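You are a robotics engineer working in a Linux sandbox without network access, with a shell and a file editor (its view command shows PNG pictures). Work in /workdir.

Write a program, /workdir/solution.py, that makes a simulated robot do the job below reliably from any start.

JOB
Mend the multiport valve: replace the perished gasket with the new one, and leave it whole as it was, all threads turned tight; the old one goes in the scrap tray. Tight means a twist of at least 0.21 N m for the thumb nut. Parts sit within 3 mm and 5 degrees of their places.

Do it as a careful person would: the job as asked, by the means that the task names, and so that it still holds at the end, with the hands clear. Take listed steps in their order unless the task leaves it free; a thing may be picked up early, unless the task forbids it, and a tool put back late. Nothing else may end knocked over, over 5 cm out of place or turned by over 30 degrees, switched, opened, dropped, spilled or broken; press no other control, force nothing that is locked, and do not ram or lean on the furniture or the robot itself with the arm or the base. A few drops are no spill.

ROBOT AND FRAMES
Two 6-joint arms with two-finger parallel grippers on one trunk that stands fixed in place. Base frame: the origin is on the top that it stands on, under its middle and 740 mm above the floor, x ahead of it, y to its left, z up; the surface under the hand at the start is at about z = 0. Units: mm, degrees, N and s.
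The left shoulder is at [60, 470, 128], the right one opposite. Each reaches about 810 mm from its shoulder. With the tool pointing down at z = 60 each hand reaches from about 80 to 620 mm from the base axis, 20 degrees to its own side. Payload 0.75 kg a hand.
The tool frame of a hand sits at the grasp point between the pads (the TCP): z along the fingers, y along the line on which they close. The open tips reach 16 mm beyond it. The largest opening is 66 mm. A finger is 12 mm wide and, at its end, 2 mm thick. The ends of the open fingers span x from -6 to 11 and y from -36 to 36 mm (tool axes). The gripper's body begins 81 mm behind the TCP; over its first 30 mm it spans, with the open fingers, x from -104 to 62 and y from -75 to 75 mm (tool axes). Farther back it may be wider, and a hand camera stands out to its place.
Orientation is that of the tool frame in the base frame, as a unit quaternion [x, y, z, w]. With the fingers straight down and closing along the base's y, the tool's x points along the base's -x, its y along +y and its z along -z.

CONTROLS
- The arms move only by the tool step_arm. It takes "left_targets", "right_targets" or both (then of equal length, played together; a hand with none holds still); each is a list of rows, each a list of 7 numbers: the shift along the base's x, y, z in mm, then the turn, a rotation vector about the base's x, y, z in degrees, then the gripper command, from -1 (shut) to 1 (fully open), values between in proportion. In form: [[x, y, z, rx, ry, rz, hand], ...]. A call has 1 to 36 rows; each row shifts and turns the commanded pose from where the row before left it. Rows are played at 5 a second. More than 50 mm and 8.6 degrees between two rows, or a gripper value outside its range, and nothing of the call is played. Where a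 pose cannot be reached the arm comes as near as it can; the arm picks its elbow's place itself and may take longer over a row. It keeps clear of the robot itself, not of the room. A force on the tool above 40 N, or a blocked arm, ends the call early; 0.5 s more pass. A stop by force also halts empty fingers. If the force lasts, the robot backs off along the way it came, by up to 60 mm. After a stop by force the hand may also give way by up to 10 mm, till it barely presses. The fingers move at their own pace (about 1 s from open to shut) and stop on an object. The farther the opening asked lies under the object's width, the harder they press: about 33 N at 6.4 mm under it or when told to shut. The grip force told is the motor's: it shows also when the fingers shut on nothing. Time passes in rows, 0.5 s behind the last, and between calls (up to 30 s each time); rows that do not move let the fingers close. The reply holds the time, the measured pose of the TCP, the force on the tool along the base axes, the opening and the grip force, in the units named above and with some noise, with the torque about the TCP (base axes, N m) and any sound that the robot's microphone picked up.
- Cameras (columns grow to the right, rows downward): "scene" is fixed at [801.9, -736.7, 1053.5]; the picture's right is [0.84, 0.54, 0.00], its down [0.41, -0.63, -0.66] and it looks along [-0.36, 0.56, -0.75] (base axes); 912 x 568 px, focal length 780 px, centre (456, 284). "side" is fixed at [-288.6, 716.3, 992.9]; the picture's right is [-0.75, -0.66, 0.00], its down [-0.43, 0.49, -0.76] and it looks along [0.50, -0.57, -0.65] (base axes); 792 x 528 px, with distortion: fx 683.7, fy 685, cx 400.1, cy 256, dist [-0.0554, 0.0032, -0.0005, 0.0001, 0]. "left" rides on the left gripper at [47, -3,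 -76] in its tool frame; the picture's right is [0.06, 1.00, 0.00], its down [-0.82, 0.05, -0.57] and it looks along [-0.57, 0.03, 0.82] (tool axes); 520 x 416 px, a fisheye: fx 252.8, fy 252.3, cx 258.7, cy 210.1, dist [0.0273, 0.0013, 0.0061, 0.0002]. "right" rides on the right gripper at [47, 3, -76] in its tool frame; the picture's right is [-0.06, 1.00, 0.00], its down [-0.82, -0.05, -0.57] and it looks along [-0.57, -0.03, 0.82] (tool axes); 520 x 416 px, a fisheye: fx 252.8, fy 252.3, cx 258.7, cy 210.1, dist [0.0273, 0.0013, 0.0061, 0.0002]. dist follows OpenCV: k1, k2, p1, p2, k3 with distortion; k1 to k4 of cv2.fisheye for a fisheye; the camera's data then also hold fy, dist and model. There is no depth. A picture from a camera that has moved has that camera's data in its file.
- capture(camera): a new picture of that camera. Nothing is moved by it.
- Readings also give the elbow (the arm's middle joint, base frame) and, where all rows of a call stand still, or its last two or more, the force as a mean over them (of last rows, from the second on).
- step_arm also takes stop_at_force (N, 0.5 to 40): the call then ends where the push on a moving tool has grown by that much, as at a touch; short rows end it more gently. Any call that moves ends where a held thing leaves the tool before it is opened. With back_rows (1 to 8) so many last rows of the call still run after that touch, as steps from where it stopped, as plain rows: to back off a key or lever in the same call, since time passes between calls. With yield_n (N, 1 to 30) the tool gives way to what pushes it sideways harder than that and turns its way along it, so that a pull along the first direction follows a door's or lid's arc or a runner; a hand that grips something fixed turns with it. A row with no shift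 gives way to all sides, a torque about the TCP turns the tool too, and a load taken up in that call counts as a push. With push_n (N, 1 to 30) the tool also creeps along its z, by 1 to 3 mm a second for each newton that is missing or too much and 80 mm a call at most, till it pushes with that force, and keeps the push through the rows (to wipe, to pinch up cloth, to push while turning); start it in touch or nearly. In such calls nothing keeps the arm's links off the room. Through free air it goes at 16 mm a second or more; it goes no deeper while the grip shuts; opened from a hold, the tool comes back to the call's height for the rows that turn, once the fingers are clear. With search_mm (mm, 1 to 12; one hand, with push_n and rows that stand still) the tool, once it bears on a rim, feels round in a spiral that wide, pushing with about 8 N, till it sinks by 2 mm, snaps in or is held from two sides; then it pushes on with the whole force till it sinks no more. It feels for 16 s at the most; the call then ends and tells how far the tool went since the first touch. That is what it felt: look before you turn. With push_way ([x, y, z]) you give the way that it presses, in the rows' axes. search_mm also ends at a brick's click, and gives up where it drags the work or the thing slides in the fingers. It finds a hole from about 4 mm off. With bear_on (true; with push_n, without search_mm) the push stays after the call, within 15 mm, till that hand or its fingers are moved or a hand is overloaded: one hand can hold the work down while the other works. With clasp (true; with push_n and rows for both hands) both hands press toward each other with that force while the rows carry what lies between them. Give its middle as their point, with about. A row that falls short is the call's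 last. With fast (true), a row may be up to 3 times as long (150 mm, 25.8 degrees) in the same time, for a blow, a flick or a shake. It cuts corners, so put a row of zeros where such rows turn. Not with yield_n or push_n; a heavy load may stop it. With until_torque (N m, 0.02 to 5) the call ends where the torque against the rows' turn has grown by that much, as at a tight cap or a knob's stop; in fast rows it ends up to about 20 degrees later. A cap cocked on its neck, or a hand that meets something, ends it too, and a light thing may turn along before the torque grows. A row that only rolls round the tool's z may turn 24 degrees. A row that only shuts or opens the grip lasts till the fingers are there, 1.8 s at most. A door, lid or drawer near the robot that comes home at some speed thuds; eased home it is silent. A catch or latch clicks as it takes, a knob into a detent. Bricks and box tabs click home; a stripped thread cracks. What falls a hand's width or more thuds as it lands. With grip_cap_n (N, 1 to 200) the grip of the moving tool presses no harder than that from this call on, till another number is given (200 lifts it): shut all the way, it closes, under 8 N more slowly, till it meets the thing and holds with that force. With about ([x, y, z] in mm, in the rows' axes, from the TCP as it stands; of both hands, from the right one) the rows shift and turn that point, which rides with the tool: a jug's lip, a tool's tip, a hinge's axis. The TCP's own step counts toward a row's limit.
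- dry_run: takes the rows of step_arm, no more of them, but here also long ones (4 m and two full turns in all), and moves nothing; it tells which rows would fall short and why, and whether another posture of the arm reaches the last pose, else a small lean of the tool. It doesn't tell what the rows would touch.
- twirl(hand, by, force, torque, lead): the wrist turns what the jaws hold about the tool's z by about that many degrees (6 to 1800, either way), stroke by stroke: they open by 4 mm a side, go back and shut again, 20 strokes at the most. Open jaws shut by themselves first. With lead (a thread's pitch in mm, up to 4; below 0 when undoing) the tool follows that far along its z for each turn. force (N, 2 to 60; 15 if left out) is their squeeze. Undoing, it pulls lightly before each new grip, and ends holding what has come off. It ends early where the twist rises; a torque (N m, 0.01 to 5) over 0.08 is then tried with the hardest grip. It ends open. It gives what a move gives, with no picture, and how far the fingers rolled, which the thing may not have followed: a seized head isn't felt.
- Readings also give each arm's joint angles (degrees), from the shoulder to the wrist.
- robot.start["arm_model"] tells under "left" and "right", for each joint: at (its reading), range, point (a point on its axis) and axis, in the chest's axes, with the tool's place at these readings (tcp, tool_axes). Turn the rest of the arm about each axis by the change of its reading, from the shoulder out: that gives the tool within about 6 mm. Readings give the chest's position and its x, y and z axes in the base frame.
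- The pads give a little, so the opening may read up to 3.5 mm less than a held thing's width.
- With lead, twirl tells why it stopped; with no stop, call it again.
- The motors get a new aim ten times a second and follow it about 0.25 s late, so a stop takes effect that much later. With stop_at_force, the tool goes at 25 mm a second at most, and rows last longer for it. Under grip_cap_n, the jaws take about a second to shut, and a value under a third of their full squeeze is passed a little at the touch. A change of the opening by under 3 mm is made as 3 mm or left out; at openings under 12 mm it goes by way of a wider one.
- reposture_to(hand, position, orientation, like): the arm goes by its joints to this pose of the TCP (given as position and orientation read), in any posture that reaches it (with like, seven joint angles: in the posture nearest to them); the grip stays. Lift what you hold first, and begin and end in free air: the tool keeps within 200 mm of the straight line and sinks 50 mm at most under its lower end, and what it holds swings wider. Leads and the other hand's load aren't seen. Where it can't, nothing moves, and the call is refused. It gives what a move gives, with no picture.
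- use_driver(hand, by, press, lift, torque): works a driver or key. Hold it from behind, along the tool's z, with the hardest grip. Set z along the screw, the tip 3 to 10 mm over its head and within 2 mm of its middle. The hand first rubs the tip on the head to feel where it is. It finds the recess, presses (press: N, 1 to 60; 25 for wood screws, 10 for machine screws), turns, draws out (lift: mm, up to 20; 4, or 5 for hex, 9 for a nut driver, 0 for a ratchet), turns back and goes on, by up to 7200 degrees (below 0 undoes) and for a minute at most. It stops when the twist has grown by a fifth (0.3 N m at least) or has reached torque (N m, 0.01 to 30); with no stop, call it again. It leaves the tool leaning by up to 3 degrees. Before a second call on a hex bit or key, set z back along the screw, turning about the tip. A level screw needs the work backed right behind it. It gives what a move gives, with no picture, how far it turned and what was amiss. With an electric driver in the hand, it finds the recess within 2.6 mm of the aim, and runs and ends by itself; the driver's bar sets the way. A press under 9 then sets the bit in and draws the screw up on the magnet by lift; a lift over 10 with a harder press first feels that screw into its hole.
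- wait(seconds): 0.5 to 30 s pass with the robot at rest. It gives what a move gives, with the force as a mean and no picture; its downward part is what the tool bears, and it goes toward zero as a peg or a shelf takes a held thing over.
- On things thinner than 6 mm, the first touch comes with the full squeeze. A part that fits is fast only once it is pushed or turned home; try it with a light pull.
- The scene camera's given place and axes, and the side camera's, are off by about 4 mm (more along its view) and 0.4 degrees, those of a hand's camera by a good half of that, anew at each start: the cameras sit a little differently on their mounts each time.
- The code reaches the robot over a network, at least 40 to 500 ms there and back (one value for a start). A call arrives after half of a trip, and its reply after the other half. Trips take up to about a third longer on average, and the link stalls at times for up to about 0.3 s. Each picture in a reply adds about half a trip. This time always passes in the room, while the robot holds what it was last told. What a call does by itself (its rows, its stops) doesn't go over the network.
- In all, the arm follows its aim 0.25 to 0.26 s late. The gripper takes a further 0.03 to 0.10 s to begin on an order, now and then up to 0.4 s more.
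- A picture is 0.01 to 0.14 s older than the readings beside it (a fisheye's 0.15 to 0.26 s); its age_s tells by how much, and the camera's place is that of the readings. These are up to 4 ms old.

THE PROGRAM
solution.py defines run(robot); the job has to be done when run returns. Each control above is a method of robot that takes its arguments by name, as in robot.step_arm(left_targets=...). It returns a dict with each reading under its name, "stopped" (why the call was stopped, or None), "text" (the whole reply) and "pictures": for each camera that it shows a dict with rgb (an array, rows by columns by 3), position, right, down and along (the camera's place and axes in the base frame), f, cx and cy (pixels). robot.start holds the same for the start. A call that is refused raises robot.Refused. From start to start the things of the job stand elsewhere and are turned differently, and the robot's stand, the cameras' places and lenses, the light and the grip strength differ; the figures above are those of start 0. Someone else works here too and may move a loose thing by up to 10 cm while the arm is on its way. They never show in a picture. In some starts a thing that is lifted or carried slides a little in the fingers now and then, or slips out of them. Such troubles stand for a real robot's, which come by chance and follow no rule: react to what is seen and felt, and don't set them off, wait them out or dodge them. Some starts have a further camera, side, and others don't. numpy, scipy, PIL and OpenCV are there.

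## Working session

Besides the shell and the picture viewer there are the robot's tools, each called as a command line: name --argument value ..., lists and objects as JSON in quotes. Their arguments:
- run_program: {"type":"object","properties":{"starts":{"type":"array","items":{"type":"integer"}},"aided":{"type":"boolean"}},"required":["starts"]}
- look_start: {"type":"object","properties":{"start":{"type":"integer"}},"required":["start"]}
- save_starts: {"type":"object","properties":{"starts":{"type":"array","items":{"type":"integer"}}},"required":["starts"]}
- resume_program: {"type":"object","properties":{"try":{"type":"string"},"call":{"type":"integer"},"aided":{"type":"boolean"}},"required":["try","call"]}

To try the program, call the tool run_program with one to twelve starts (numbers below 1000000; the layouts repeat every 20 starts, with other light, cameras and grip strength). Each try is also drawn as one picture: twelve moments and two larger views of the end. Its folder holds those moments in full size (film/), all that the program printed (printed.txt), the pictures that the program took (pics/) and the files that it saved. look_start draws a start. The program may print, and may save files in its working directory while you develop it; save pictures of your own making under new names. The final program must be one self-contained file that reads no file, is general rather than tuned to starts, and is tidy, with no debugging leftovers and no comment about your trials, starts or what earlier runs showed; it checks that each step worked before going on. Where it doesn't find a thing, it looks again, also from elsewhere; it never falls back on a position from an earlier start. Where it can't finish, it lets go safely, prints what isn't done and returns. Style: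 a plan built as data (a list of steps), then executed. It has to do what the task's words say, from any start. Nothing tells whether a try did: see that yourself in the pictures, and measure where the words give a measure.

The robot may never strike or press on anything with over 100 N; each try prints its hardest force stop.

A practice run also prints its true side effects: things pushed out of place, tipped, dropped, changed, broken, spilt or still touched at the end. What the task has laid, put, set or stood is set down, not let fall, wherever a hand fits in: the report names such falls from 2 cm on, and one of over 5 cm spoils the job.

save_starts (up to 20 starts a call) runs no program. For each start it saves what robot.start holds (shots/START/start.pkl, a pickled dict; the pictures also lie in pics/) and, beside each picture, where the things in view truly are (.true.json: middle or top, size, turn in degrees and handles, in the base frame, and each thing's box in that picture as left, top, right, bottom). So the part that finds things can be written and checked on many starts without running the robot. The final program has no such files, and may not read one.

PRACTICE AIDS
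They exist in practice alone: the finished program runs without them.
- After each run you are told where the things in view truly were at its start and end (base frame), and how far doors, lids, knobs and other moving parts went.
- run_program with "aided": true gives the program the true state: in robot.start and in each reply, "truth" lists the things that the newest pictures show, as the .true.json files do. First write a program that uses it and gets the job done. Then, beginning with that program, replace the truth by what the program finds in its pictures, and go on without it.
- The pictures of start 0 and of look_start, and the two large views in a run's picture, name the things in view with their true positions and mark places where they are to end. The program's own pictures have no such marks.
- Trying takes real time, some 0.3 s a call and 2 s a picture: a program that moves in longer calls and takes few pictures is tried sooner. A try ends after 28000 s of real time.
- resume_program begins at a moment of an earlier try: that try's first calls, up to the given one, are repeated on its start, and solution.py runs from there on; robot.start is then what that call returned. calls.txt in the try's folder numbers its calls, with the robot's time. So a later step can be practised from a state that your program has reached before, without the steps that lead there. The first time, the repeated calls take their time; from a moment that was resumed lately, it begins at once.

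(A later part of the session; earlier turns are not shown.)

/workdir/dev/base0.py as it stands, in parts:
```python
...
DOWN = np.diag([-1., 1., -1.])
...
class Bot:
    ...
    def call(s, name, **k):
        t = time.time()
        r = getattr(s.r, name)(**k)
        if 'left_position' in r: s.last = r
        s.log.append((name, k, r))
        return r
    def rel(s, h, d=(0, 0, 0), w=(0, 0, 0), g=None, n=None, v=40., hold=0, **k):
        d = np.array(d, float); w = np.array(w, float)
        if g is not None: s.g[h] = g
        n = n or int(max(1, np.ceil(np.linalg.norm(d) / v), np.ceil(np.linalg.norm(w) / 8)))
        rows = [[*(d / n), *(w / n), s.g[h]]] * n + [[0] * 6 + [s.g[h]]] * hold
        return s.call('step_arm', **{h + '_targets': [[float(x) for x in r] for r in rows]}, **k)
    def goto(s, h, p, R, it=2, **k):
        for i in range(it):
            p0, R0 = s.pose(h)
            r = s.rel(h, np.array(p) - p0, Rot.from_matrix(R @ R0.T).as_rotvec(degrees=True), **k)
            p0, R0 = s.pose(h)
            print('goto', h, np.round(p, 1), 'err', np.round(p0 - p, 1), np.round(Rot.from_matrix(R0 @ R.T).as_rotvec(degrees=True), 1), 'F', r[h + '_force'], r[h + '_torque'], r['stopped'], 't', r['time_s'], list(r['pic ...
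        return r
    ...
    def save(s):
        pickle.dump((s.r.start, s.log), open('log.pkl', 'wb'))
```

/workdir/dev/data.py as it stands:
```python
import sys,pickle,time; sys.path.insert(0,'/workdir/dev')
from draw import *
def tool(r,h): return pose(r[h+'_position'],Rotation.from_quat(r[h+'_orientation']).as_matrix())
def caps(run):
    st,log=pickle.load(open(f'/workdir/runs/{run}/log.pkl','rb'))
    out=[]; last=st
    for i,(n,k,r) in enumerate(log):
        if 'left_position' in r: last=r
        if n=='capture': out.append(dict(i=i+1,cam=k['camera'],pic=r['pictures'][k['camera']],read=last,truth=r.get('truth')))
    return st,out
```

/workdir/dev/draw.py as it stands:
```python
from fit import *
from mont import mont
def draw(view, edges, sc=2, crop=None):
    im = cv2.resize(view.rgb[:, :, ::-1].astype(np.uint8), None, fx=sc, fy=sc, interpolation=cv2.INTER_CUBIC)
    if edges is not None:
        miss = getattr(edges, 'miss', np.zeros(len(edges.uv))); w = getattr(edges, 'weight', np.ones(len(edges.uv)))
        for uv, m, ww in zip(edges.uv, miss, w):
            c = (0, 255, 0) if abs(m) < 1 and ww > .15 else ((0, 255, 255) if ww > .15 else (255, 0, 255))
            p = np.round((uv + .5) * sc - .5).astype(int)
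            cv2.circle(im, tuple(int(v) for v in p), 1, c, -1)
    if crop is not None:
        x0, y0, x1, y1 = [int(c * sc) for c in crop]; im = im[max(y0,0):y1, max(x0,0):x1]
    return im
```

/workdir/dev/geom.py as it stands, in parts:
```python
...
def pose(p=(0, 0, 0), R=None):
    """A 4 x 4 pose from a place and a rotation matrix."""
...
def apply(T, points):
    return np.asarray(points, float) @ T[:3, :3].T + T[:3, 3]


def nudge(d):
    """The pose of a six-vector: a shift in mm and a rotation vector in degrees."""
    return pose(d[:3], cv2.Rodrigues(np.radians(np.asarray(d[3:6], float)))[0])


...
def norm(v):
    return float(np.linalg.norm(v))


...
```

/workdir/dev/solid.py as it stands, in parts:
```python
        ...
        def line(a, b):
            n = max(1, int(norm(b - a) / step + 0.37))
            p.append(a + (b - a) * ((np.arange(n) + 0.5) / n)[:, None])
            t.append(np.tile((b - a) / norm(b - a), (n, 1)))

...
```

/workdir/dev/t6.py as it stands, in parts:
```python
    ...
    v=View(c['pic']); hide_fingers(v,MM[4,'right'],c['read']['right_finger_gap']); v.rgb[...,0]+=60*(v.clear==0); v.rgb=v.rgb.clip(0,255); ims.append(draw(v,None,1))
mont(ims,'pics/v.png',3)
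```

```bash
cd /workdir; cat > dev/t10.py <<'EOF'
from data import *
np.set_printoptions(suppress=True,precision=2,linewidth=170)
J6=[0,1,3,4,5,6]
def chain(arm,q):
    T=pose((0,0,128)); ax=[];pt=[]
    for k,j in enumerate(J6):
        a=np.array(arm['axis'][j]);a/=norm(a); p=np.array(arm['point'][j]); ax.append(T[:3,:3]@a); pt.append(apply(T,p))
        R=Rotation.from_rotvec(a*np.radians(q[k]-arm['at'][j])).as_matrix(); T=T@pose(p-R@p,R)
    return np.array(ax),np.array(pt),T@pose(arm['tcp'],Rotation.from_matrix(np.array(arm['tool_axes']).T).as_matrix())
def ik(arm,G,q):
    q=q.copy()
    for _ in range(30):
        ax,pt,T=chain(arm,q); J=np.vstack([np.cross(ax,T[:3,3]-pt).T*np.pi/180,ax.T])
        e=np.r_[G[:3,3]-T[:3,3],Rotation.from_matrix(G[:3,:3]@T[:3,:3].T).as_rotvec(degrees=True)]
        q+=np.clip(np.linalg.solve(J.T@J+1e-4*np.eye(6),J.T@e),-8,8)
    return q,J
if __name__=='__main__':
  st,log=pickle.load(open('runs/003_start4/log.pkl','rb'))
  h='right'; arm=st['arm_model'][h]; cmd=tool(st,h); qp=np.array(st[h+'_joint angles'])[J6]
  for n,k,r in log:
    if n!='step_arm': continue
    extra=[l for l in r['text'].split('\n') if l.split(':')[0] not in st and 'allow' not in l]
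    if extra: print('   ',extra)
    if h+'_targets' not in k: continue
    for row in k[h+'_targets']: cmd[:3,3]+=row[:3]; cmd[:3,:3]=nudge(row[:6])[:3,:3]@cmd[:3,:3]
    q=np.array(r[h+'_joint angles'])[J6]; qm,J=ik(arm,tool(r,h),q); qc,_=ik(arm,cmd,q)
    Jr=J.copy(); Jr[:3]*=180/np.pi/1000
    print('dq',(qm-qp).round(1),'cmd-q',qc-qm,'tau',Jr.T@np.r_[r[h+'_force'],r[h+'_torque']]); qp=qm
EOF
python3 dev/t10.py | cut -c1-230
```

```text
dq [-50.8 -44.9  90.6   1.  -45.8 -50.7] cmd-q [ 1.19  0.33  0.54 -1.   -1.52  1.43] tau [ 0.16 -0.07 -2.27  0.07 -1.27 -0.04]
dq [ 0.8 -0.   0.7 -0.6 -1.8  1.1] cmd-q [ 1.59  0.73  0.33 -1.46 -1.24  1.81] tau [-0.05 -0.17 -2.1   0.06 -1.04  0.01]
    ['left_mean force: [3.92, -2.66, 1.79]', 'right_mean force: [5.11, 0.5, 1.61]']
dq [ 0.1  0.   0.  -0.1 -0.   0. ] cmd-q [ 1.51  0.72  0.3  -1.34 -1.22  1.8 ] tau [-0.16 -0.2  -1.93 -0.02 -0.87  0.03]
    ['left_mean force: [3.46, -2.28, 1.63]', 'right_mean force: [3.34, 0.23, 0.52]']
dq [ 0.  -0.1  0.1 -0.  -0.1 -0.1] cmd-q [ 1.48  0.85  0.17 -1.31 -1.1   1.88] tau [ 0.02 -0.47 -1.72  0.15 -0.84  0.03]
    ['left_mean force: [3.02, -1.85, 1.37]', 'right_mean force: [1.22, -0.55, 0.39]']
dq [ 0.2 -0.   0.  -0.1  0.   0.2] cmd-q [ 1.28  0.87  0.13 -1.19 -1.1   1.63] tau [-0.22 -0.26 -0.43 -0.08 -0.11  0.02]
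    ['left_mean force: [2.86, -1.79, 1.06]', 'right_mean force: [3.4, 0.38, 1.18]']
dq [-0.   0.1 -0.  -0.  -0.2 -0. ] cmd-q [ 1.3   0.79  0.14 -1.16 -0.92  1.64] tau [-0.1  -0.23 -1.39 -0.01 -0.51  0.02]
    ['left_mean force: [2.59, -1.52, 0.95]', 'right_mean force: [2.43, -0.1, 0.38]']
dq [ 0.  -0.1  0.1 -0.1 -0.1  0.1] cmd-q [ 1.28  0.85  0.04 -1.02 -0.8   1.56] tau [-0.01  0.1  -0.45  0.09 -0.4   0.04]
dq [ -0.5  -3.1 -15.9  -0.   20.1  -0.6] cmd-q [ 1.75 -0.43  0.06 -0.91 -0.59  1.79] tau [ 0.08  0.75  1.06 -0.   -0.12  0.01]
dq [ 57.7  28.7 -32.5  -1.    3.5  57.6] cmd-q [-0.16  1.09 -1.29 -0.19  0.37  0.07] tau [ 0.15  0.95  2.64  0.16  1.29 -0.04]
    ['right hand out of reach, approached as far as the arm can: row 15 (row 15: joint 5 at its end (1 is at the shoulder); short by 5.0 mm and 4.0 degrees)']
dq [  -0.1   43.4  -64.5    5.5   32.7 -106.9] cmd-q [ 0.61  0.74 -1.53 -1.98  0.79 -5.19] tau [-0.55 -0.52  0.47 -0.08  1.25 -0.06]
    ['left_mean force: [1.47, -1.27, 0.34]', 'right_mean force: [5.94, 11.05, 3.27]']
dq [ -4.9 -34.3  55.7   4.9 -35.4 150.8] cmd-q [-0.07 -0.07 -0.98  1.18 -0.41 -4.3 ] tau [-0.42 -0.18 -3.33  0.12 -2.47 -0.04]
    ['right hand out of reach, approached as far as the arm can: row 8 (row 8: the arm is stretched; short by 4.0 mm and 3.0 degrees)']
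dq [  1.3  29.6 -53.6   1.9  31.7 -54. ] cmd-q [  2.     0.1   -0.12 -14.05   0.08 -52.5 ] tau [ 0.23  0.68  1.49 -0.12  1.87  0.07]
    ['left_mean force: [1.48, -0.86, 0.65]', 'right_mean force: [5.0, 16.45, 3.64]']
dq [  7.9 -13.   32.2  -9.  -15.  -51.5] cmd-q [  2.86  16.83 -32.12  -6.94  15.75 -38.35] tau [-0.38 -0.49 -3.5  -0.01 -3.02 -0.04]
    ['left_mean force: [1.06, -0.57, 0.68]', 'right_mean force: [5.39, 13.02, 4.49]']
dq [ -5.7  -9.8   5.3   4.7 -12.7  -6.2] cmd-q [  3.38  13.65 -26.88  -7.25  10.98 -35.68] tau [-0.8  -1.03 -3.96 -0.08 -3.04 -0.01]
    ['left_mean force: [0.71, -0.64, 0.02]', 'right_mean force: [-1.25, -4.09, -0.19]']
dq [ 1.7  1.8  2.3 -6.6 -1.  62.3] cmd-q [  1.83  31.43 -48.03  -3.73  32.8  -38.57] tau [ 0.01 -0.12  1.29  0.09  1.13 -0.02]
    ['left_mean force: [1.51, -0.61, 0.16]', 'right_mean force: [3.83, 10.38, 2.61]']
dq [-0.1 -9.1 10.2  0.2  7.2 -2.4] cmd-q [  1.73  15.32 -26.49  -3.48  15.77 -37.83] tau [-0.06 -0.42 -3.1  -0.02 -2.46 -0.  ]
    ['left_mean force: [1.1, -0.87, 0.07]', 'right_mean force: [-3.51, -9.79, -3.45]']
dq [  1.7   5.1  -4.2  -1.8 -13.1 -51.5] cmd-q [  3.43  13.24 -23.06  -7.47   9.61 -36.34] tau [-0.25  1.18  3.4  -0.14  2.52  0.  ]
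    ['left_mean force: [0.68, -0.94, 0.0]', 'right_mean force: [3.44, 12.64, 3.18]']
dq [  2.5  -1.2  -0.2   5.6  19.  103.8] cmd-q [ -0.78  17.26 -30.43   3.5   17.9  -36.66] tau [-0.23 -0.08 -2.87 -0.13 -2.5   0.02]
    ['left_mean force: [0.39, -0.48, -0.19]', 'right_mean force: [-2.47, -11.02, -4.02]']
dq [  2.7   6.3  -8.5  -7.8 -14.4   3.6] cmd-q [ -0.88  40.14 -48.14   2.64  42.94 -39.94] tau [ 0.07  1.53  3.56  0.2   2.69 -0.  ]
    ['left_mean force: [0.72, -0.52, -0.13]', 'right_mean force: [-3.03, -11.48, -3.97]']
dq [  -1.4    6.9   -7.7    1.5    7.4 -113.1] cmd-q [  2.69  22.61 -32.14  -4.79  19.65 -34.99] tau [ 0.2   0.53  1.87  0.18  1.63 -0.03]
    ['left_mean force: [0.48, -0.42, 0.18]', 'right_mean force: [3.12, 11.07, 2.12]']
dq [ -2.5 -17.1  26.8   3.    0.1 -48.2] cmd-q [  2.52   4.49 -10.48  -4.6   -0.46 -37.09] tau [ 0.37 -0.56 -3.39  0.14 -2.25  0.07]
    ['left_mean force: [0.27, -0.37, 0.1]', 'right_mean force: [4.14, 10.8, 3.91]']
dq [ -4.   -3.7   1.4   0.9  -4.1 -16.4] cmd-q [  2.17   3.15  -7.14  -2.93  -3.86 -36.66] tau [ 0.18 -0.2  -3.09  0.08 -2.09 -0.01]
    ['left_mean force: [0.41, -0.6, 0.35]', 'right_mean force: [-5.19, -11.7, -5.65]']
dq [ -2.2  17.5 -29.9  -1.7   9.6  35. ] cmd-q [  3.19  17.22 -32.01  -6.97  11.65 -37.99] tau [ 0.36  1.43  3.46  0.21  2.64 -0.05]
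    ['left_mean force: [0.26, -0.48, 0.56]', 'right_mean force: [2.43, 9.06, 2.45]']
dq [  7.1 -19.8  33.   -5.1 -22.4  18.8] cmd-q [  3.29   7.2  -11.78  -7.97   2.27 -34.47] tau [ 0.43 -0.06 -2.77  0.13 -1.98  0.01]
    ['left_mean force: [0.47, -0.1, 0.07]', 'right_mean force: [-5.47, -7.47, -3.8]']
dq [-17.    2.9   1.3  18.4   4.3 -59.8] cmd-q [  2.92   3.8   -7.    -2.87  -4.81 -35.1 ] tau [ 0.84  0.7   2.82 -0.08  1.62  0.02]
    ['left_mean force: [0.52, -0.3, 0.0]', 'right_mean force: [-3.66, -11.85, -4.29]']
dq [ 16.3  17.  -27.9 -14.   13.6 139. ] cmd-q [  1.41  43.27 -47.91 -14.64  47.06 -47.97] tau [0.15 0.75 2.59 0.16 2.   0.02]
    ['left_mean force: [0.5, -0.31, 0.11]', 'right_mean force: [4.8, 14.77, 3.72]']
dq [ 0.  -0.5  2.4  0.3 -2.9  0.7] cmd-q [  1.23  40.27 -48.16  -3.15  45.17 -39.38] tau [-0.08 -0.82 -3.64 -0.1  -2.87  0.01]
dq [-0.6 -0.  -0.4  0.1  0.1 -0.7] cmd-q [  1.06  41.54 -48.06  -3.62  46.07 -39.83] tau [-0.2   1.72  2.06 -0.17  0.86  0.  ]
    ['left_mean force: [0.31, -0.38, 0.21]', 'right_mean force: [4.98, 14.31, 3.53]']
dq [ 0.5  0.   0.6  0.2 -0.3  0.4] cmd-q [  1.38  39.91 -48.02  -3.35  44.99 -38.91] tau [ 0.07 -0.6  -3.51 -0.03 -2.87 -0.04]
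dq [ 1.  -0.7  1.1  0.  -0.4  0.9] cmd-q [  1.13  37.84 -47.93  -3.05  42.37 -38.77] tau [-0.41 -0.68 -3.8  -0.28 -3.07 -0.03]
    ['left_mean force: [-0.03, -0.13, 0.3]', 'right_mean force: [-0.85, -3.27, -4.3]']
dq [-0.7 -0.1 -0.   0.1 -0.1 -0.6] cmd-q [  1.05  39.68 -48.1   -3.28  44.21 -38.86] tau [0.31 2.19 2.26 0.07 0.76 0.03]
dq [ 0.1  1.2 -3.6 -0.1  1.5  0. ] cmd-q [  1.26  44.11 -47.98 -14.07  48.02 -47.97] tau [0.14 1.52 3.41 0.01 2.34 0.02]
    ['left_mean force: [-0.1, -0.22, -0.05]', 'right_mean force: [4.64, 15.65, 3.56]']
dq [-0.  -0.5  2.8 -0.  -1.1 -0.1] cmd-q [  1.    39.71 -47.99  -3.27  44.58 -39.07] tau [ 0.46 -0.   -3.32  0.12 -3.02 -0.  ]
dq [-0.3 -1.5  2.1 -0.  -0.6 -0.2] cmd-q [  0.98  34.27 -47.84  -2.85  37.75 -39.05] tau [-0.03 -0.94 -3.73 -0.1  -2.81  0.03]
    ['left_mean force: [0.24, -0.28, 0.03]', 'right_mean force: [-3.14, -11.12, -4.71]']
dq [-0.   0.1 -1.7  0.1  0.4 -0. ] cmd-q [  1.34  41.11 -48.12  -3.31  44.69 -38.78] tau [-0.53  1.21  3.4  -0.29  2.39  0.01]
dq [-0.   0.5 -2.3 -0.   1.9 -0. ] cmd-q [  1.27  42.79 -48.    -0.77  46.66 -35.18] tau [-0.07  1.32  3.57 -0.09  2.6   0.01]
    ['left_mean force: [0.07, -0.21, 0.21]', 'right_mean force: [2.01, 5.88, 3.78]']
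dq [ 0.  -0.   1.5 -0.  -1.4  0. ] cmd-q [  1.31  41.59 -48.12  -3.4   45.09 -39.1 ] tau [ 0.15 -0.92 -2.09  0.   -1.32 -0.01]
dq [ 0.   0.1  1.6  0.1 -1.5  0. ] cmd-q [  1.28  37.75 -48.03  -3.12  41.04 -38.84] tau [-0.49 -1.4  -2.33 -0.26 -1.27 -0.01]
    ['left_mean force: [0.6, -0.44, 0.08]', 'right_mean force: [-2.6, -8.25, -4.07]']
dq [ 0.  -0.  -1.  -0.1  1.2  0. ] cmd-q [  1.31  40.7  -48.07  -3.29  44.63 -38.84] tau [0.21 1.51 2.67 0.03 1.52 0.  ]
    ['left_mean force: [0.08, -0.26, -0.03]', 'right_mean force: [-3.61, -11.43, -4.47]']
dq [ 0.1  0.1 -1.  -0.5  0.9 40. ] cmd-q [ -0.49  41.86 -47.93   3.21  45.36 -37.79] tau [0.39 1.39 2.97 0.26 1.94 0.01]
    ['left_mean force: [0.06, -0.32, -0.26]', 'right_mean force: [2.95, 8.14, 2.92]']
dq [  0.    0.    0.9   0.7  -1.1 -39.6] cmd-q [  1.19  40.53 -47.91  -3.47  44.72 -39.32] tau [ 0.2  -1.05 -2.78  0.09 -1.92  0.02]
    ['left_mean force: [-0.26, 0.07, -0.16]', 'right_mean force: [-3.91, -10.85, -5.1]']
dq [ -0.2   0.   -0.8   0.6   1.1 -40.4] cmd-q [  2.37  34.54 -47.93  -7.57  34.34 -40.84] tau [-0.21  1.57  3.39 -0.21  2.19  0.02]
    ['left_mean force: [0.33, -0.09, -0.08]', 'right_mean force: [-1.57, -4.13, -1.05]']
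dq [ -0.2   0.3  -0.7   0.7   0.7 -40.3] cmd-q [  2.7   15.77 -29.55  -7.38  11.86 -38.03] tau [-0.29 -1.15 -1.22 -0.1  -0.34  0.05]
dq [ -3.6 -19.7  25.8  -2.1  -5.4  76.2] cmd-q [  1.63  13.31 -21.49  -2.79  13.15 -37.5 ] tau [ 0.06 -0.23 -2.7   0.07 -1.73 -0.03]
dq [-44.5 -37.3  30.6   1.5   4.7 -43.9] cmd-q [ 13.06   7.66  -6.37  -5.72   2.06 -26.41] tau [-0.14 -0.26 -2.11 -0.18 -1.3  -0.  ]
    ['left_mean force: [0.65, 0.33, 2.56]', 'right_mean force: [4.45, 2.27, 2.18]']
    ['left_mean force: [0.16, 0.14, 1.42]', 'right_mean force: [3.98, 2.03, 1.73]']
    ['left_mean force: [-1.04, 0.4, 0.87]', 'right_mean force: [3.69, 2.09, 1.65]']
    ['left_mean force: [0.64, 0.4, 0.75]', 'right_mean force: [2.98, 1.92, 1.58]']
    ['left_mean force: [-0.59, -0.42, 0.85]', 'right_mean force: [3.12, 1.47, 1.02]']
    ['left_mean force: [-2.05, 7.97, -4.08]', 'right_mean force: [2.64, 1.35, 0.56]']
    ['left_mean force: [-3.86, 8.28, -3.49]', 'right_mean force: [1.96, 0.96, 0.48]']
    ['left_mean force: [3.97, -10.61, 2.68]', 'right_mean force: [1.5, 0.82, 0.2]']
    ['left_mean force: [-4.71, 8.95, -4.22]', 'right_mean force: [1.4, 0.95, 0.35]']
    ['left_mean force: [-3.13, 11.37, -5.41]', 'right_mean force: [0.85, 1.04, 0.11]']
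    ['left_mean force: [-5.51, 12.41, -4.37]', 'right_mean force: [1.19, 0.69, 0.25]']
    ['left_mean force: [5.43, -11.95, 2.26]', 'right_mean force: [0.84, 0.41, 0.13]']
    ['left_mean force: [-2.48, 5.49, -1.4]', 'right_mean force: [1.0, 0.48, 0.29]']
    ['left_mean force: [3.88, -10.96, 2.24]', 'right_mean force: [1.01, 0.58, 0.25]']
    ["left hand out of reach, approached as far as the arm can: row 2 (row 2: the arm would meet the robot's body; short by 9.0 mm and 3.0 degrees)"]
    ['left_mean force: [-5.35, 12.96, -5.77]', 'right_mean force: [0.9, 0.49, 0.44]']
    ['left_mean force: [3.76, -9.51, 3.47]', 'right_mean force: [0.49, 0.68, 0.14]']
    ['left_mean force: [-4.76, 12.79, -4.89]', 'right_mean force: [0.11, 0.52, -0.06]']
    ['left_mean force: [-2.46, 3.73, -4.12]', 'right_mean force: [0.13, 0.04, -0.08]']
    ['left_mean force: [-1.12, 3.51, -0.15]', 'right_mean force: [0.29, 0.61, 0.21]']
    ['left_mean force: [3.18, -10.12, 2.69]', 'right_mean force: [0.12, 0.24, 0.25]']
    ['left_mean force: [-2.71, 9.57, -3.29]', 'right_mean force: [0.13, -0.05, 0.3]']
    ['left_mean force: [-2.88, 8.93, -3.0]', 'right_mean force: [0.63, 0.15, 0.14]']
    ['left_mean force: [2.05, -6.1, 3.77]', 'right_mean force: [0.23, 0.29, -0.03]']
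    ['left_mean force: [-2.21, 6.0, -3.58]', 'right_mean force: [-0.13, 0.11, 0.06]']
    ['left_mean force: [-3.36, 10.08, -3.75]', 'right_mean force: [0.34, 0.15, 0.02]']
    ['left_mean force: [4.63, -13.4, 3.08]', 'right_mean force: [0.23, 0.0, -0.21]']
    ['left_mean force: [4.25, -13.59, 3.63]', 'right_mean force: [0.16, 0.48, -0.1]']
    ['left_mean force: [-0.12, -0.21, -4.02]', 'right_mean force: [0.23, 0.19, -0.04]']
    ['left_mean force: [1.52, -4.1, 0.17]', 'right_mean force: [-0.29, 0.11, 0.14]']
    ['left_mean force: [3.45, -11.32, 2.43]', 'right_mean force: [0.04, 0.2, 0.02]']
    ['left_mean force: [-1.52, 3.85, -3.57]', 'right_mean force: [0.36, 0.08, -0.25]']
    ['left_mean force: [-2.39, 6.58, -3.07]', 'right_mean force: [0.07, 0.31, -0.45]']
```

```bash
cd /workdir
cat dev/base0.py > solution.py; cat >> solution.py <<'EOF'
import builtins
def print(*a): pass
def run(robot):
    b = Bot(robot)
    rng = np.random.default_rng(1)
    try:
        for h, s, P in (('right', -1, [250, -90, 200]), ('left', 1, [330, 40, 170])):
            b.goto(h, P, DOWN, it=1)
            off = np.zeros(6)
            for i in range(110):
                sc = rng.choice([1, 2, 4, 8, 14])
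                new = np.clip(off + rng.normal(size=6) * sc * np.array([.7, .7, 1, .15, .15, .2]) * (rng.random(6) < .6), [-15, -15, -10, -3, -3, -8], [15, 15, 30, 3, 3, 8])
                d = new - off; off = new
                b.rel(h, d[:3], d[3:], n=int(rng.choice([1, 1, 2, 5])))
                if i % 5 == 0: b.call('wait', seconds=0.5)
                if i % 20 == 0:
                    b.call('wait', seconds=2); b.call('wait', seconds=5)
            b.goto(h, [250, s * 330, 250], DOWN, it=1)
    finally:
        b.save()
EOF
```

```text
(no output)
```

run_program --starts '[12,4]'

```text
start 12: the program ran to its end; ended at 406 s after 292 calls; force stops 0; side effects: none; picture: runs/004_start12/film.png
truly, at the start (base frame, mm): new gasket middle [218.0, 253.0, 16.0], turned -75.0 degrees; valve cover middle [208.0, 0.0, 100.0], turned -90.0 degrees; thumb nut middle [274.0, 0.0, 104.0], turned -90.0 degrees; thumb nut middle [155.0, 76.0, 104.0], turned -90.0 degrees; thumb nut middle [154.0, -76.0, 104.0], turned -90.0 degrees; selector lever middle [164.0, 0.0, 139.0], turned -90.0 degrees; valve scrap top [198.0, -307.0, 4.0], turned -113.0 degrees; packing card middle [218.0, 253.0, 6.0], turned -85.0 degrees; scrap tray middle [198.0, -307.0, 16.0], turned -113.0 degrees; leaflet middle [538.0, 10.0, 133.0], turned -77.0 degrees
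truly, at the end (base frame, mm): new gasket middle [218.0, 253.0, 16.0], turned -75.0 degrees; valve cover middle [208.0, 0.0, 100.0], turned -90.0 degrees; thumb nut middle [274.0, 0.0, 104.0], turned -90.0 degrees; thumb nut middle [155.0, 76.0, 104.0], turned -90.0 degrees; thumb nut middle [154.0, -76.0, 104.0], turned -90.0 degrees; selector lever middle [164.0, 0.0, 139.0], turned -90.0 degrees; valve scrap top [198.0, -307.0, 4.0], turned -113.0 degrees; scrap tray middle [198.0, -307.0, 16.0], turned -113.0 degrees; packing card middle [218.0, 253.0, 6.0], turned -85.0 degrees

start 4: the program ran to its end; ended at 405 s after 292 calls; force stops 0; side effects: none; picture: runs/004_start4/film.png
truly, at the start (base frame, mm): new gasket middle [188.0, 271.0, 16.0], turned -81.0 degrees; valve cover middle [208.0, 0.0, 100.0], turned -90.0 degrees; thumb nut middle [274.0, 0.0, 104.0], turned -90.0 degrees; thumb nut middle [155.0, 76.0, 104.0], turned -90.0 degrees; thumb nut middle [154.0, -76.0, 104.0], turned -90.0 degrees; selector lever middle [164.0, 0.0, 139.0], turned -90.0 degrees; valve scrap top [169.0, -233.0, 4.0], turned -129.0 degrees; leaflet middle [516.0, 87.0, 133.0], turned -108.0 degrees; packing card middle [188.0, 271.0, 6.0], turned -91.0 degrees; scrap tray middle [169.0, -233.0, 16.0], turned -129.0 degrees
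truly, at the end (base frame, mm): new gasket middle [188.0, 271.0, 16.0], turned -81.0 degrees; valve cover middle [208.0, 0.0, 100.0], turned -90.0 degrees; thumb nut middle [274.0, 0.0, 104.0], turned -90.0 degrees; thumb nut middle [155.0, 76.0, 104.0], turned -90.0 degrees; thumb nut middle [154.0, -76.0, 104.0], turned -90.0 degrees; selector lever middle [164.0, 0.0, 139.0], turned -90.0 degrees; valve scrap top [169.0, -233.0, 4.0], turned -129.0 degrees; packing card middle [188.0, 271.0, 6.0], turned -91.0 degrees; scrap tray middle [169.0, -233.0, 16.0], turned -129.0 degrees; leaflet middle [516.0, 87.0, 133.0], turned -108.0 degrees
```

```bash
cd /workdir; python3 -c "import matplotlib; print(matplotlib.__version__)"; cat > dev/t11.py <<'EOF'
from t10 import *
def series(run,h):
    st,log=pickle.load(open(f'runs/{run}/log.pkl','rb'))
    arm=st['arm_model'][h]; cmd=tool(st,h); out=[]; started=False
    q0=np.array(st[h+'_joint angles'])[J6]
    for n,k,r in log:
        if n=='step_arm' and h+'_targets' not in k:
            if started: break
            continue
        if n=='wait' and not started: continue
        started=True
        if 'reach' in r['text']: print('REACH',len(out))
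        for row in k.get(h+'_targets',[]): cmd[:3,3]+=row[:3]; cmd[:3,:3]=nudge(row[:6])[:3,:3]@cmd[:3,:3]
        q=np.array(r[h+'_joint angles'])[J6]; qc,J=ik(arm,cmd,q)
        out.append(dict(q=q,qc=qc,t=r['time_s'],wait=n=='wait',F=np.array(r[h+'_force']),tau=np.array(r[h+'_torque']),J=J,p=tool(r,h),cmd=cmd.copy(),n=len(k.get(h+'_targets',[]))))
    return out[:-1]
if __name__=='__main__':
  img=np.full((1300,1900,3),255,np.uint8)
  for row,(run,h) in enumerate([('004_start12','right'),('004_start12','left')]):
    S=series(run,h); q=np.array([s['q'] for s in S]); qc=np.array([s['qc'] for s in S]); print(q.mean(0))
    for j in range(6):
        x0=(j%2)*950; y0=(row*3+j//2)*215+105; m=q[:70,j].mean(); sc=min(40,95/np.abs(qc[:70,j]-m).max())
        cv2.putText(img,f'{h} j{j} grid=1deg',(x0,y0-85),0,.5,(0,0,0))
        for g in range(-int(95/sc),int(95/sc)+1): cv2.line(img,(x0,int(y0-g*sc)),(x0+930,int(y0-g*sc)),(230,230,230))
        for arr,c in ((qc,(0,0,255)),(q,(255,0,0))):
            P=np.c_[x0+np.arange(70)*13,y0-(arr[:70,j]-m)*sc].astype(np.int32); cv2.polylines(img,[P],False,c,1,cv2.LINE_AA)
        for i in range(70):
            if S[i]['wait']: cv2.circle(img,(x0+i*13,int(y0-(q[i,j]-m)*sc)),3,(0,150,0),-1)
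  cv2.imwrite('pics/v.png',img)
EOF
python3 dev/t11.py
```

```text
[64.2  14.28 75.79 -1.46 91.42 70.01]
[57.35 32.03 55.08  1.36 94.32 61.39]Traceback (most recent call last):
  File "<string>", line 1, in <module>
    import matplotlib; print(matplotlib.__version__)
    ^^^^^^^^^^^^^^^^^
ModuleNotFoundError: No module named 'matplotlib'
```

View /workdir/pics/v.png

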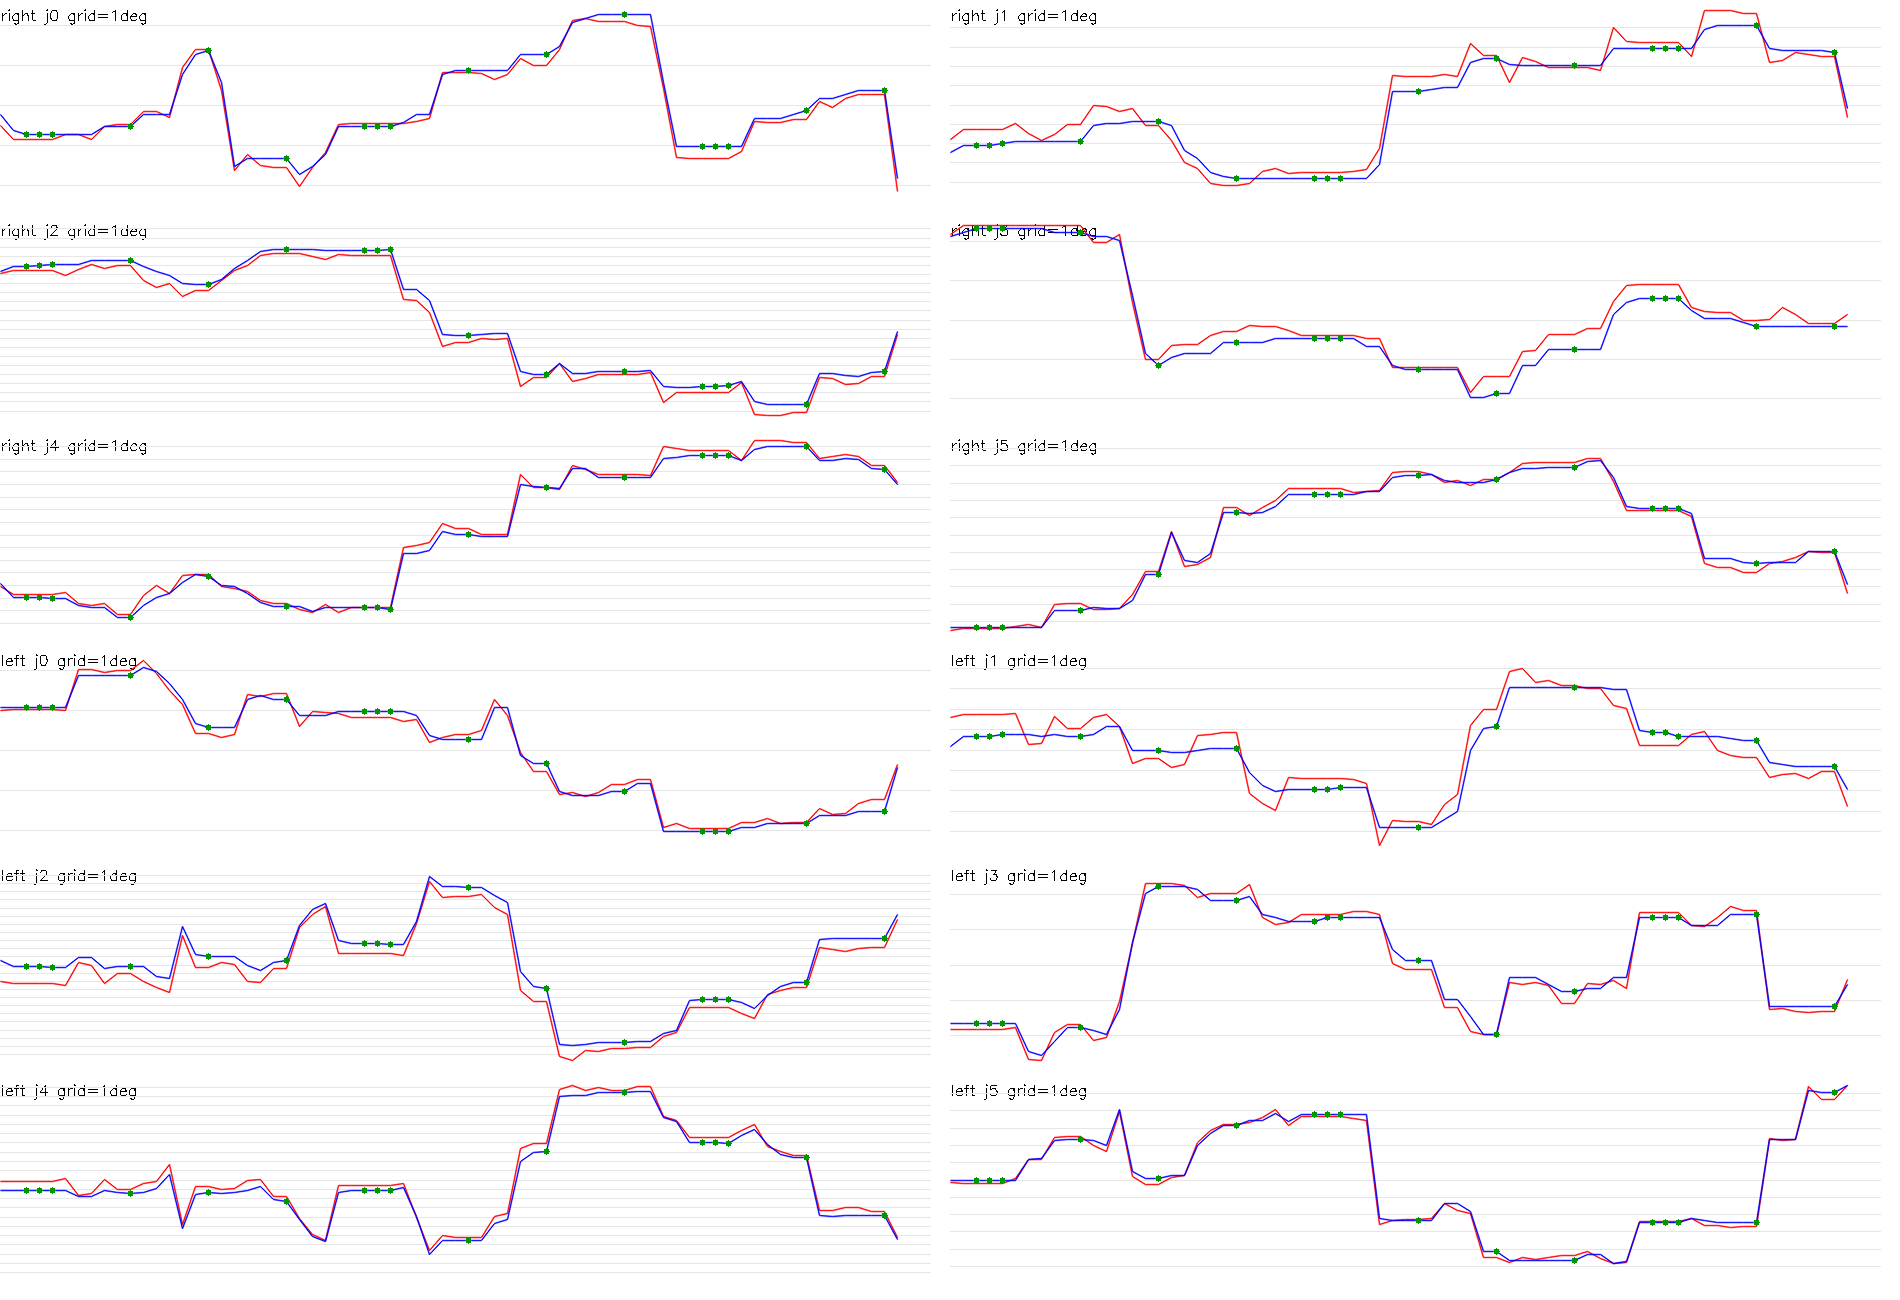

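```bash
cd /workdir; cat > dev/t12.py <<'EOF'
from t11 import *
img=np.full((1000,1920,3),255,np.uint8)
for row,(run,h) in enumerate([('004_start12','right'),('004_start12','left'),('004_start4','right'),('004_start4','left')]):
    S=[s for s in series(run,h)]; q=np.array([s['q'] for s in S]); qc=np.array([s['qc'] for s in S])
    dq=np.diff(q,axis=0); lag=(qc-q)[1:]; pre=qc[1:]-q[:-1]
    o=[]
    for j in range(6):
        up=dq[:,j]>.25; dn=dq[:,j]<-.25
        o.append(f'{lag[up,j].mean():.2f}({lag[up,j].std():.2f})/{lag[dn,j].mean():.2f}({lag[dn,j].std():.2f})')
        x0=j*320+160;y0=row*250+125
        cv2.line(img,(x0-150,y0),(x0+150,y0),(0,0,0)); cv2.line(img,(x0,y0-120),(x0,y0+120),(0,0,0))
        for g in (-2,-1,1,2): cv2.line(img,(x0+g*50,y0-120),(x0+g*50,y0+120),(220,220,220)); cv2.line(img,(x0-150,y0+g*50),(x0+150,y0+g*50),(220,220,220))
        for a,b,s in zip(pre[:,j],dq[:,j],S[1:]):
            if abs(a)<3 and abs(b)<2.4: cv2.circle(img,(int(x0+a*50),int(y0-b*50)),2,(0,160,0) if s['wait'] else ((255,0,0) if s['n']<5 else (0,0,255)),-1)
    print(run,h,' '.join(o))
cv2.imwrite('pics/v.png',img)
EOF
python3 dev/t12.py
```

```text
004_start12 right -0.00(0.10)/-0.34(0.13) 0.89(0.15)/-0.62(0.13) -0.35(0.17)/-1.24(0.31) 0.40(0.12)/0.08(0.15) 0.46(0.29)/0.04(0.19) 0.17(0.16)/-0.27(0.16)
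004_start12 left 0.13(0.06)/-0.10(0.13) 0.79(0.21)/-0.89(0.14) -0.64(0.30)/-1.53(0.32) 0.16(0.15)/-0.10(0.16) 0.67(0.26)/0.20(0.23) 0.07(0.12)/-0.21(0.13)
004_start4 right 0.06(0.09)/-0.26(0.12) 1.00(0.19)/-0.44(0.13) -0.19(0.21)/-1.19(0.30) 0.24(0.10)/-0.05(0.13) 0.38(0.24)/-0.14(0.18) 0.13(0.22)/-0.19(0.18)
004_start4 left 0.06(0.14)/-0.27(0.13) 0.81(0.23)/-0.82(0.23) -0.77(0.42)/-1.43(0.39) 0.39(0.18)/0.14(0.20) 0.66(0.33)/0.29(0.34) 0.07(0.17)/-0.36(0.18)
```

View /workdir/pics/v.png

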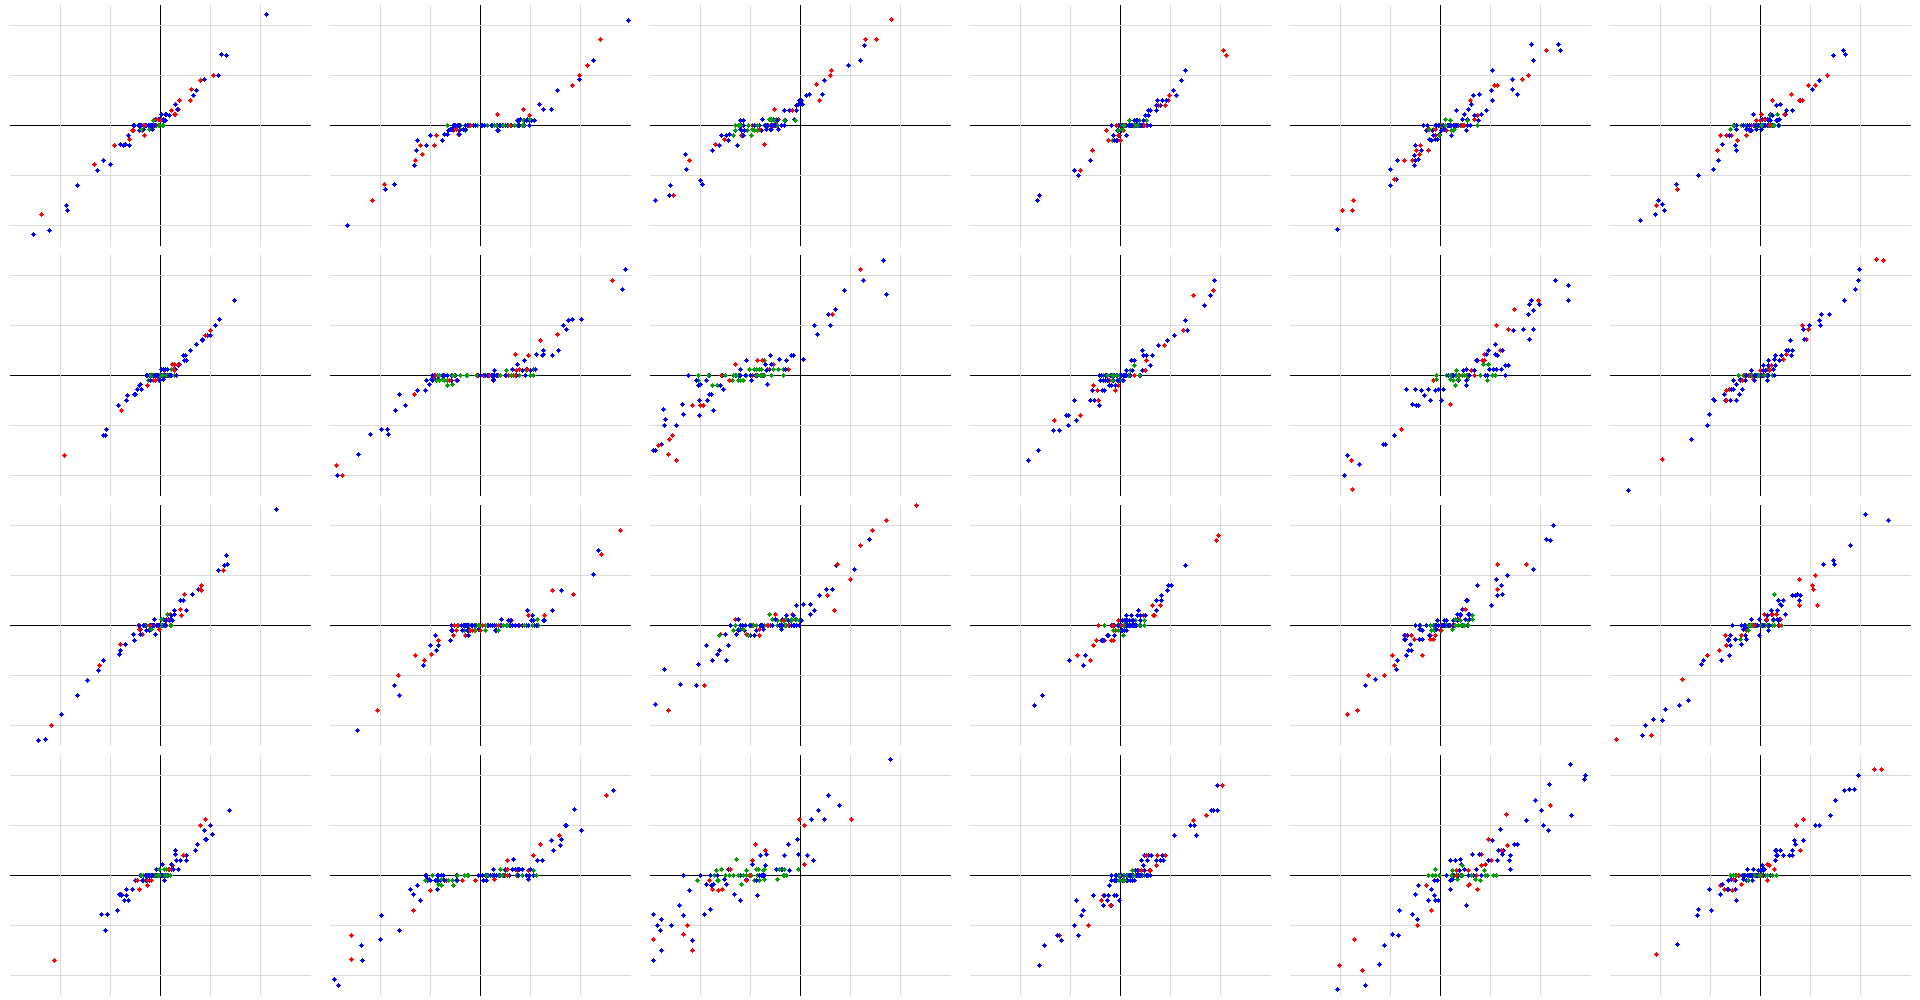

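```bash
cd /workdir; cat > dev/t13.py <<'EOF'
from t11 import *
from scipy.optimize import minimize
for run,h in [('004_start12','right'),('004_start12','left'),('004_start4','right'),('004_start4','left')]:
    S=series(run,h); st,_=pickle.load(open(f'runs/{run}/log.pkl','rb')); arm=st['arm_model'][h]
    q=np.array([s['q'] for s in S]); qc=np.array([s['qc'] for s in S]); qp=np.array([ik(arm,s['p'],s['q'])[0] for s in S])
    off=np.median(qp-q,0); print('sd of ik(q)-q',(qp-q).std(0))
    def sim(b,mode,alpha=1):
        lag=np.zeros(6); E=[]; c=np.median(qc-q,0) if mode=='abs' else 0
        for i in range(1,len(S)):
            if mode=='abs': lag=qc[i-1]-q[i-1]-c
            x=lag+qc[i]-qc[i-1]; pred=x-np.clip(x,-b,b); dq=q[i]-q[i-1]; E.append(dq-pred)
            lag=np.clip(x-dq,-b,b); lag=np.where(np.abs(dq)>.15,lag+alpha*(np.sign(dq)*b-lag),lag)
        return np.array(E)
    for mode,alpha in (('abs',1),('rel',1),('rel',.5),('rel',0)):
        bs=np.arange(.05,1.2,.025); er=np.array([sim(np.full(6,b),mode,alpha)[5:].std(0) for b in bs]); b=bs[er.argmin(0)]
        E=sim(b,mode,alpha); C=np.array([s['J']@e for s,e in zip(S[1:],E)]); mv=np.array([not s['wait'] for s in S[1:]]); small=np.linalg.norm(np.diff([s['p'][:3,3] for s in S],axis=0),axis=1)<3
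        print(run,h,mode,alpha,'b',b,'err',er.min(0),'cart',C[mv].std(0)[:3],'small',C[mv&small].std(0)[:3])
    dP=np.diff([s['p'][:3,3] for s in S],axis=0); print('wait drift',dP[~mv].std(0))
EOF
python3 dev/t13.py
```

```text
sd of ik(q)-q [0.04 0.05 0.07 0.05 0.07 0.05]
004_start12 right abs 1 b [0.18 0.78 0.48 0.2  0.25 0.3 ] err [0.08 0.1  0.16 0.09 0.17 0.13] cart [0.58 0.53 1.11] small [0.42 0.45 0.93]
004_start12 right rel 1 b [0.15 0.78 0.45 0.15 0.25 0.25] err [0.08 0.11 0.19 0.11 0.19 0.15] cart [0.59 0.66 1.2 ] small [0.44 0.47 0.87]
004_start12 right rel 0.5 b [0.18 0.8  0.48 0.2  0.3  0.28] err [0.08 0.1  0.17 0.1  0.18 0.13] cart [0.57 0.6  1.1 ] small [0.4  0.44 0.88]
004_start12 right rel 0 b [0.18 0.83 0.55 0.2  0.3  0.28] err [0.08 0.12 0.19 0.11 0.19 0.13] cart [0.65 0.61 1.23] small [0.48 0.49 1.12]
wait drift [0.18 0.24 0.28]
sd of ik(q)-q [0.03 0.05 0.1  0.05 0.09 0.06]
004_start12 left abs 1 b [0.15 0.88 0.53 0.2  0.3  0.18] err [0.06 0.14 0.23 0.12 0.21 0.1 ] cart [0.54 0.52 1.32] small [0.55 0.44 1.23]
004_start12 left rel 1 b [0.15 0.85 0.5  0.2  0.3  0.15] err [0.09 0.14 0.31 0.14 0.26 0.12] cart [0.69 0.74 1.53] small [0.62 0.6  1.08]
004_start12 left rel 0.5 b [0.15 0.93 0.55 0.23 0.33 0.18] err [0.08 0.13 0.27 0.12 0.24 0.11] cart [0.65 0.62 1.21] small [0.58 0.49 0.85]
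004_start12 left rel 0 b [0.15 0.98 0.65 0.23 0.35 0.18] err [0.08 0.16 0.32 0.12 0.25 0.11] cart [0.74 0.7  1.17] small [0.58 0.57 0.87]
wait drift [0.18 0.15 0.5 ]
sd of ik(q)-q [0.03 0.05 0.07 0.06 0.06 0.06]
004_start4 right abs 1 b [0.18 0.75 0.53 0.2  0.35 0.2 ] err [0.08 0.1  0.18 0.09 0.15 0.15] cart [0.6  0.65 0.79] small [0.44 0.54 0.69]
004_start4 right rel 1 b [0.15 0.73 0.5  0.15 0.28 0.18] err [0.08 0.12 0.2  0.1  0.18 0.2 ] cart [0.79 0.72 1.16] small [0.64 0.62 1.  ]
004_start4 right rel 0.5 b [0.15 0.75 0.5  0.18 0.33 0.23] err [0.08 0.11 0.18 0.1  0.16 0.19] cart [0.71 0.67 1.07] small [0.6  0.59 0.96]
004_start4 right rel 0 b [0.18 0.75 0.6  0.18 0.33 0.3 ] err [0.08 0.12 0.17 0.11 0.16 0.19] cart [0.69 0.7  1.03] small [0.62 0.59 0.95]
wait drift [0.25 0.26 0.24]
sd of ik(q)-q [0.04 0.05 0.09 0.05 0.08 0.06]
004_start4 left abs 1 b [0.18 0.9  0.5  0.18 0.3  0.28] err [0.09 0.16 0.3  0.13 0.24 0.12] cart [0.6  0.69 1.39] small [0.51 0.54 1.13]
004_start4 left rel 1 b [0.18 1.   0.38 0.13 0.23 0.23] err [0.09 0.16 0.33 0.16 0.28 0.13] cart [0.71 0.75 1.62] small [0.59 0.65 1.22]
004_start4 left rel 0.5 b [0.2  1.   0.45 0.18 0.28 0.25] err [0.09 0.15 0.31 0.15 0.26 0.12] cart [0.69 0.7  1.43] small [0.57 0.57 0.96]
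004_start4 left rel 0 b [0.2  1.   0.5  0.23 0.3  0.28] err [0.1  0.16 0.33 0.15 0.26 0.13] cart [0.78 0.8  1.42] small [0.56 0.62 0.95]
wait drift [0.15 0.18 0.47]
```

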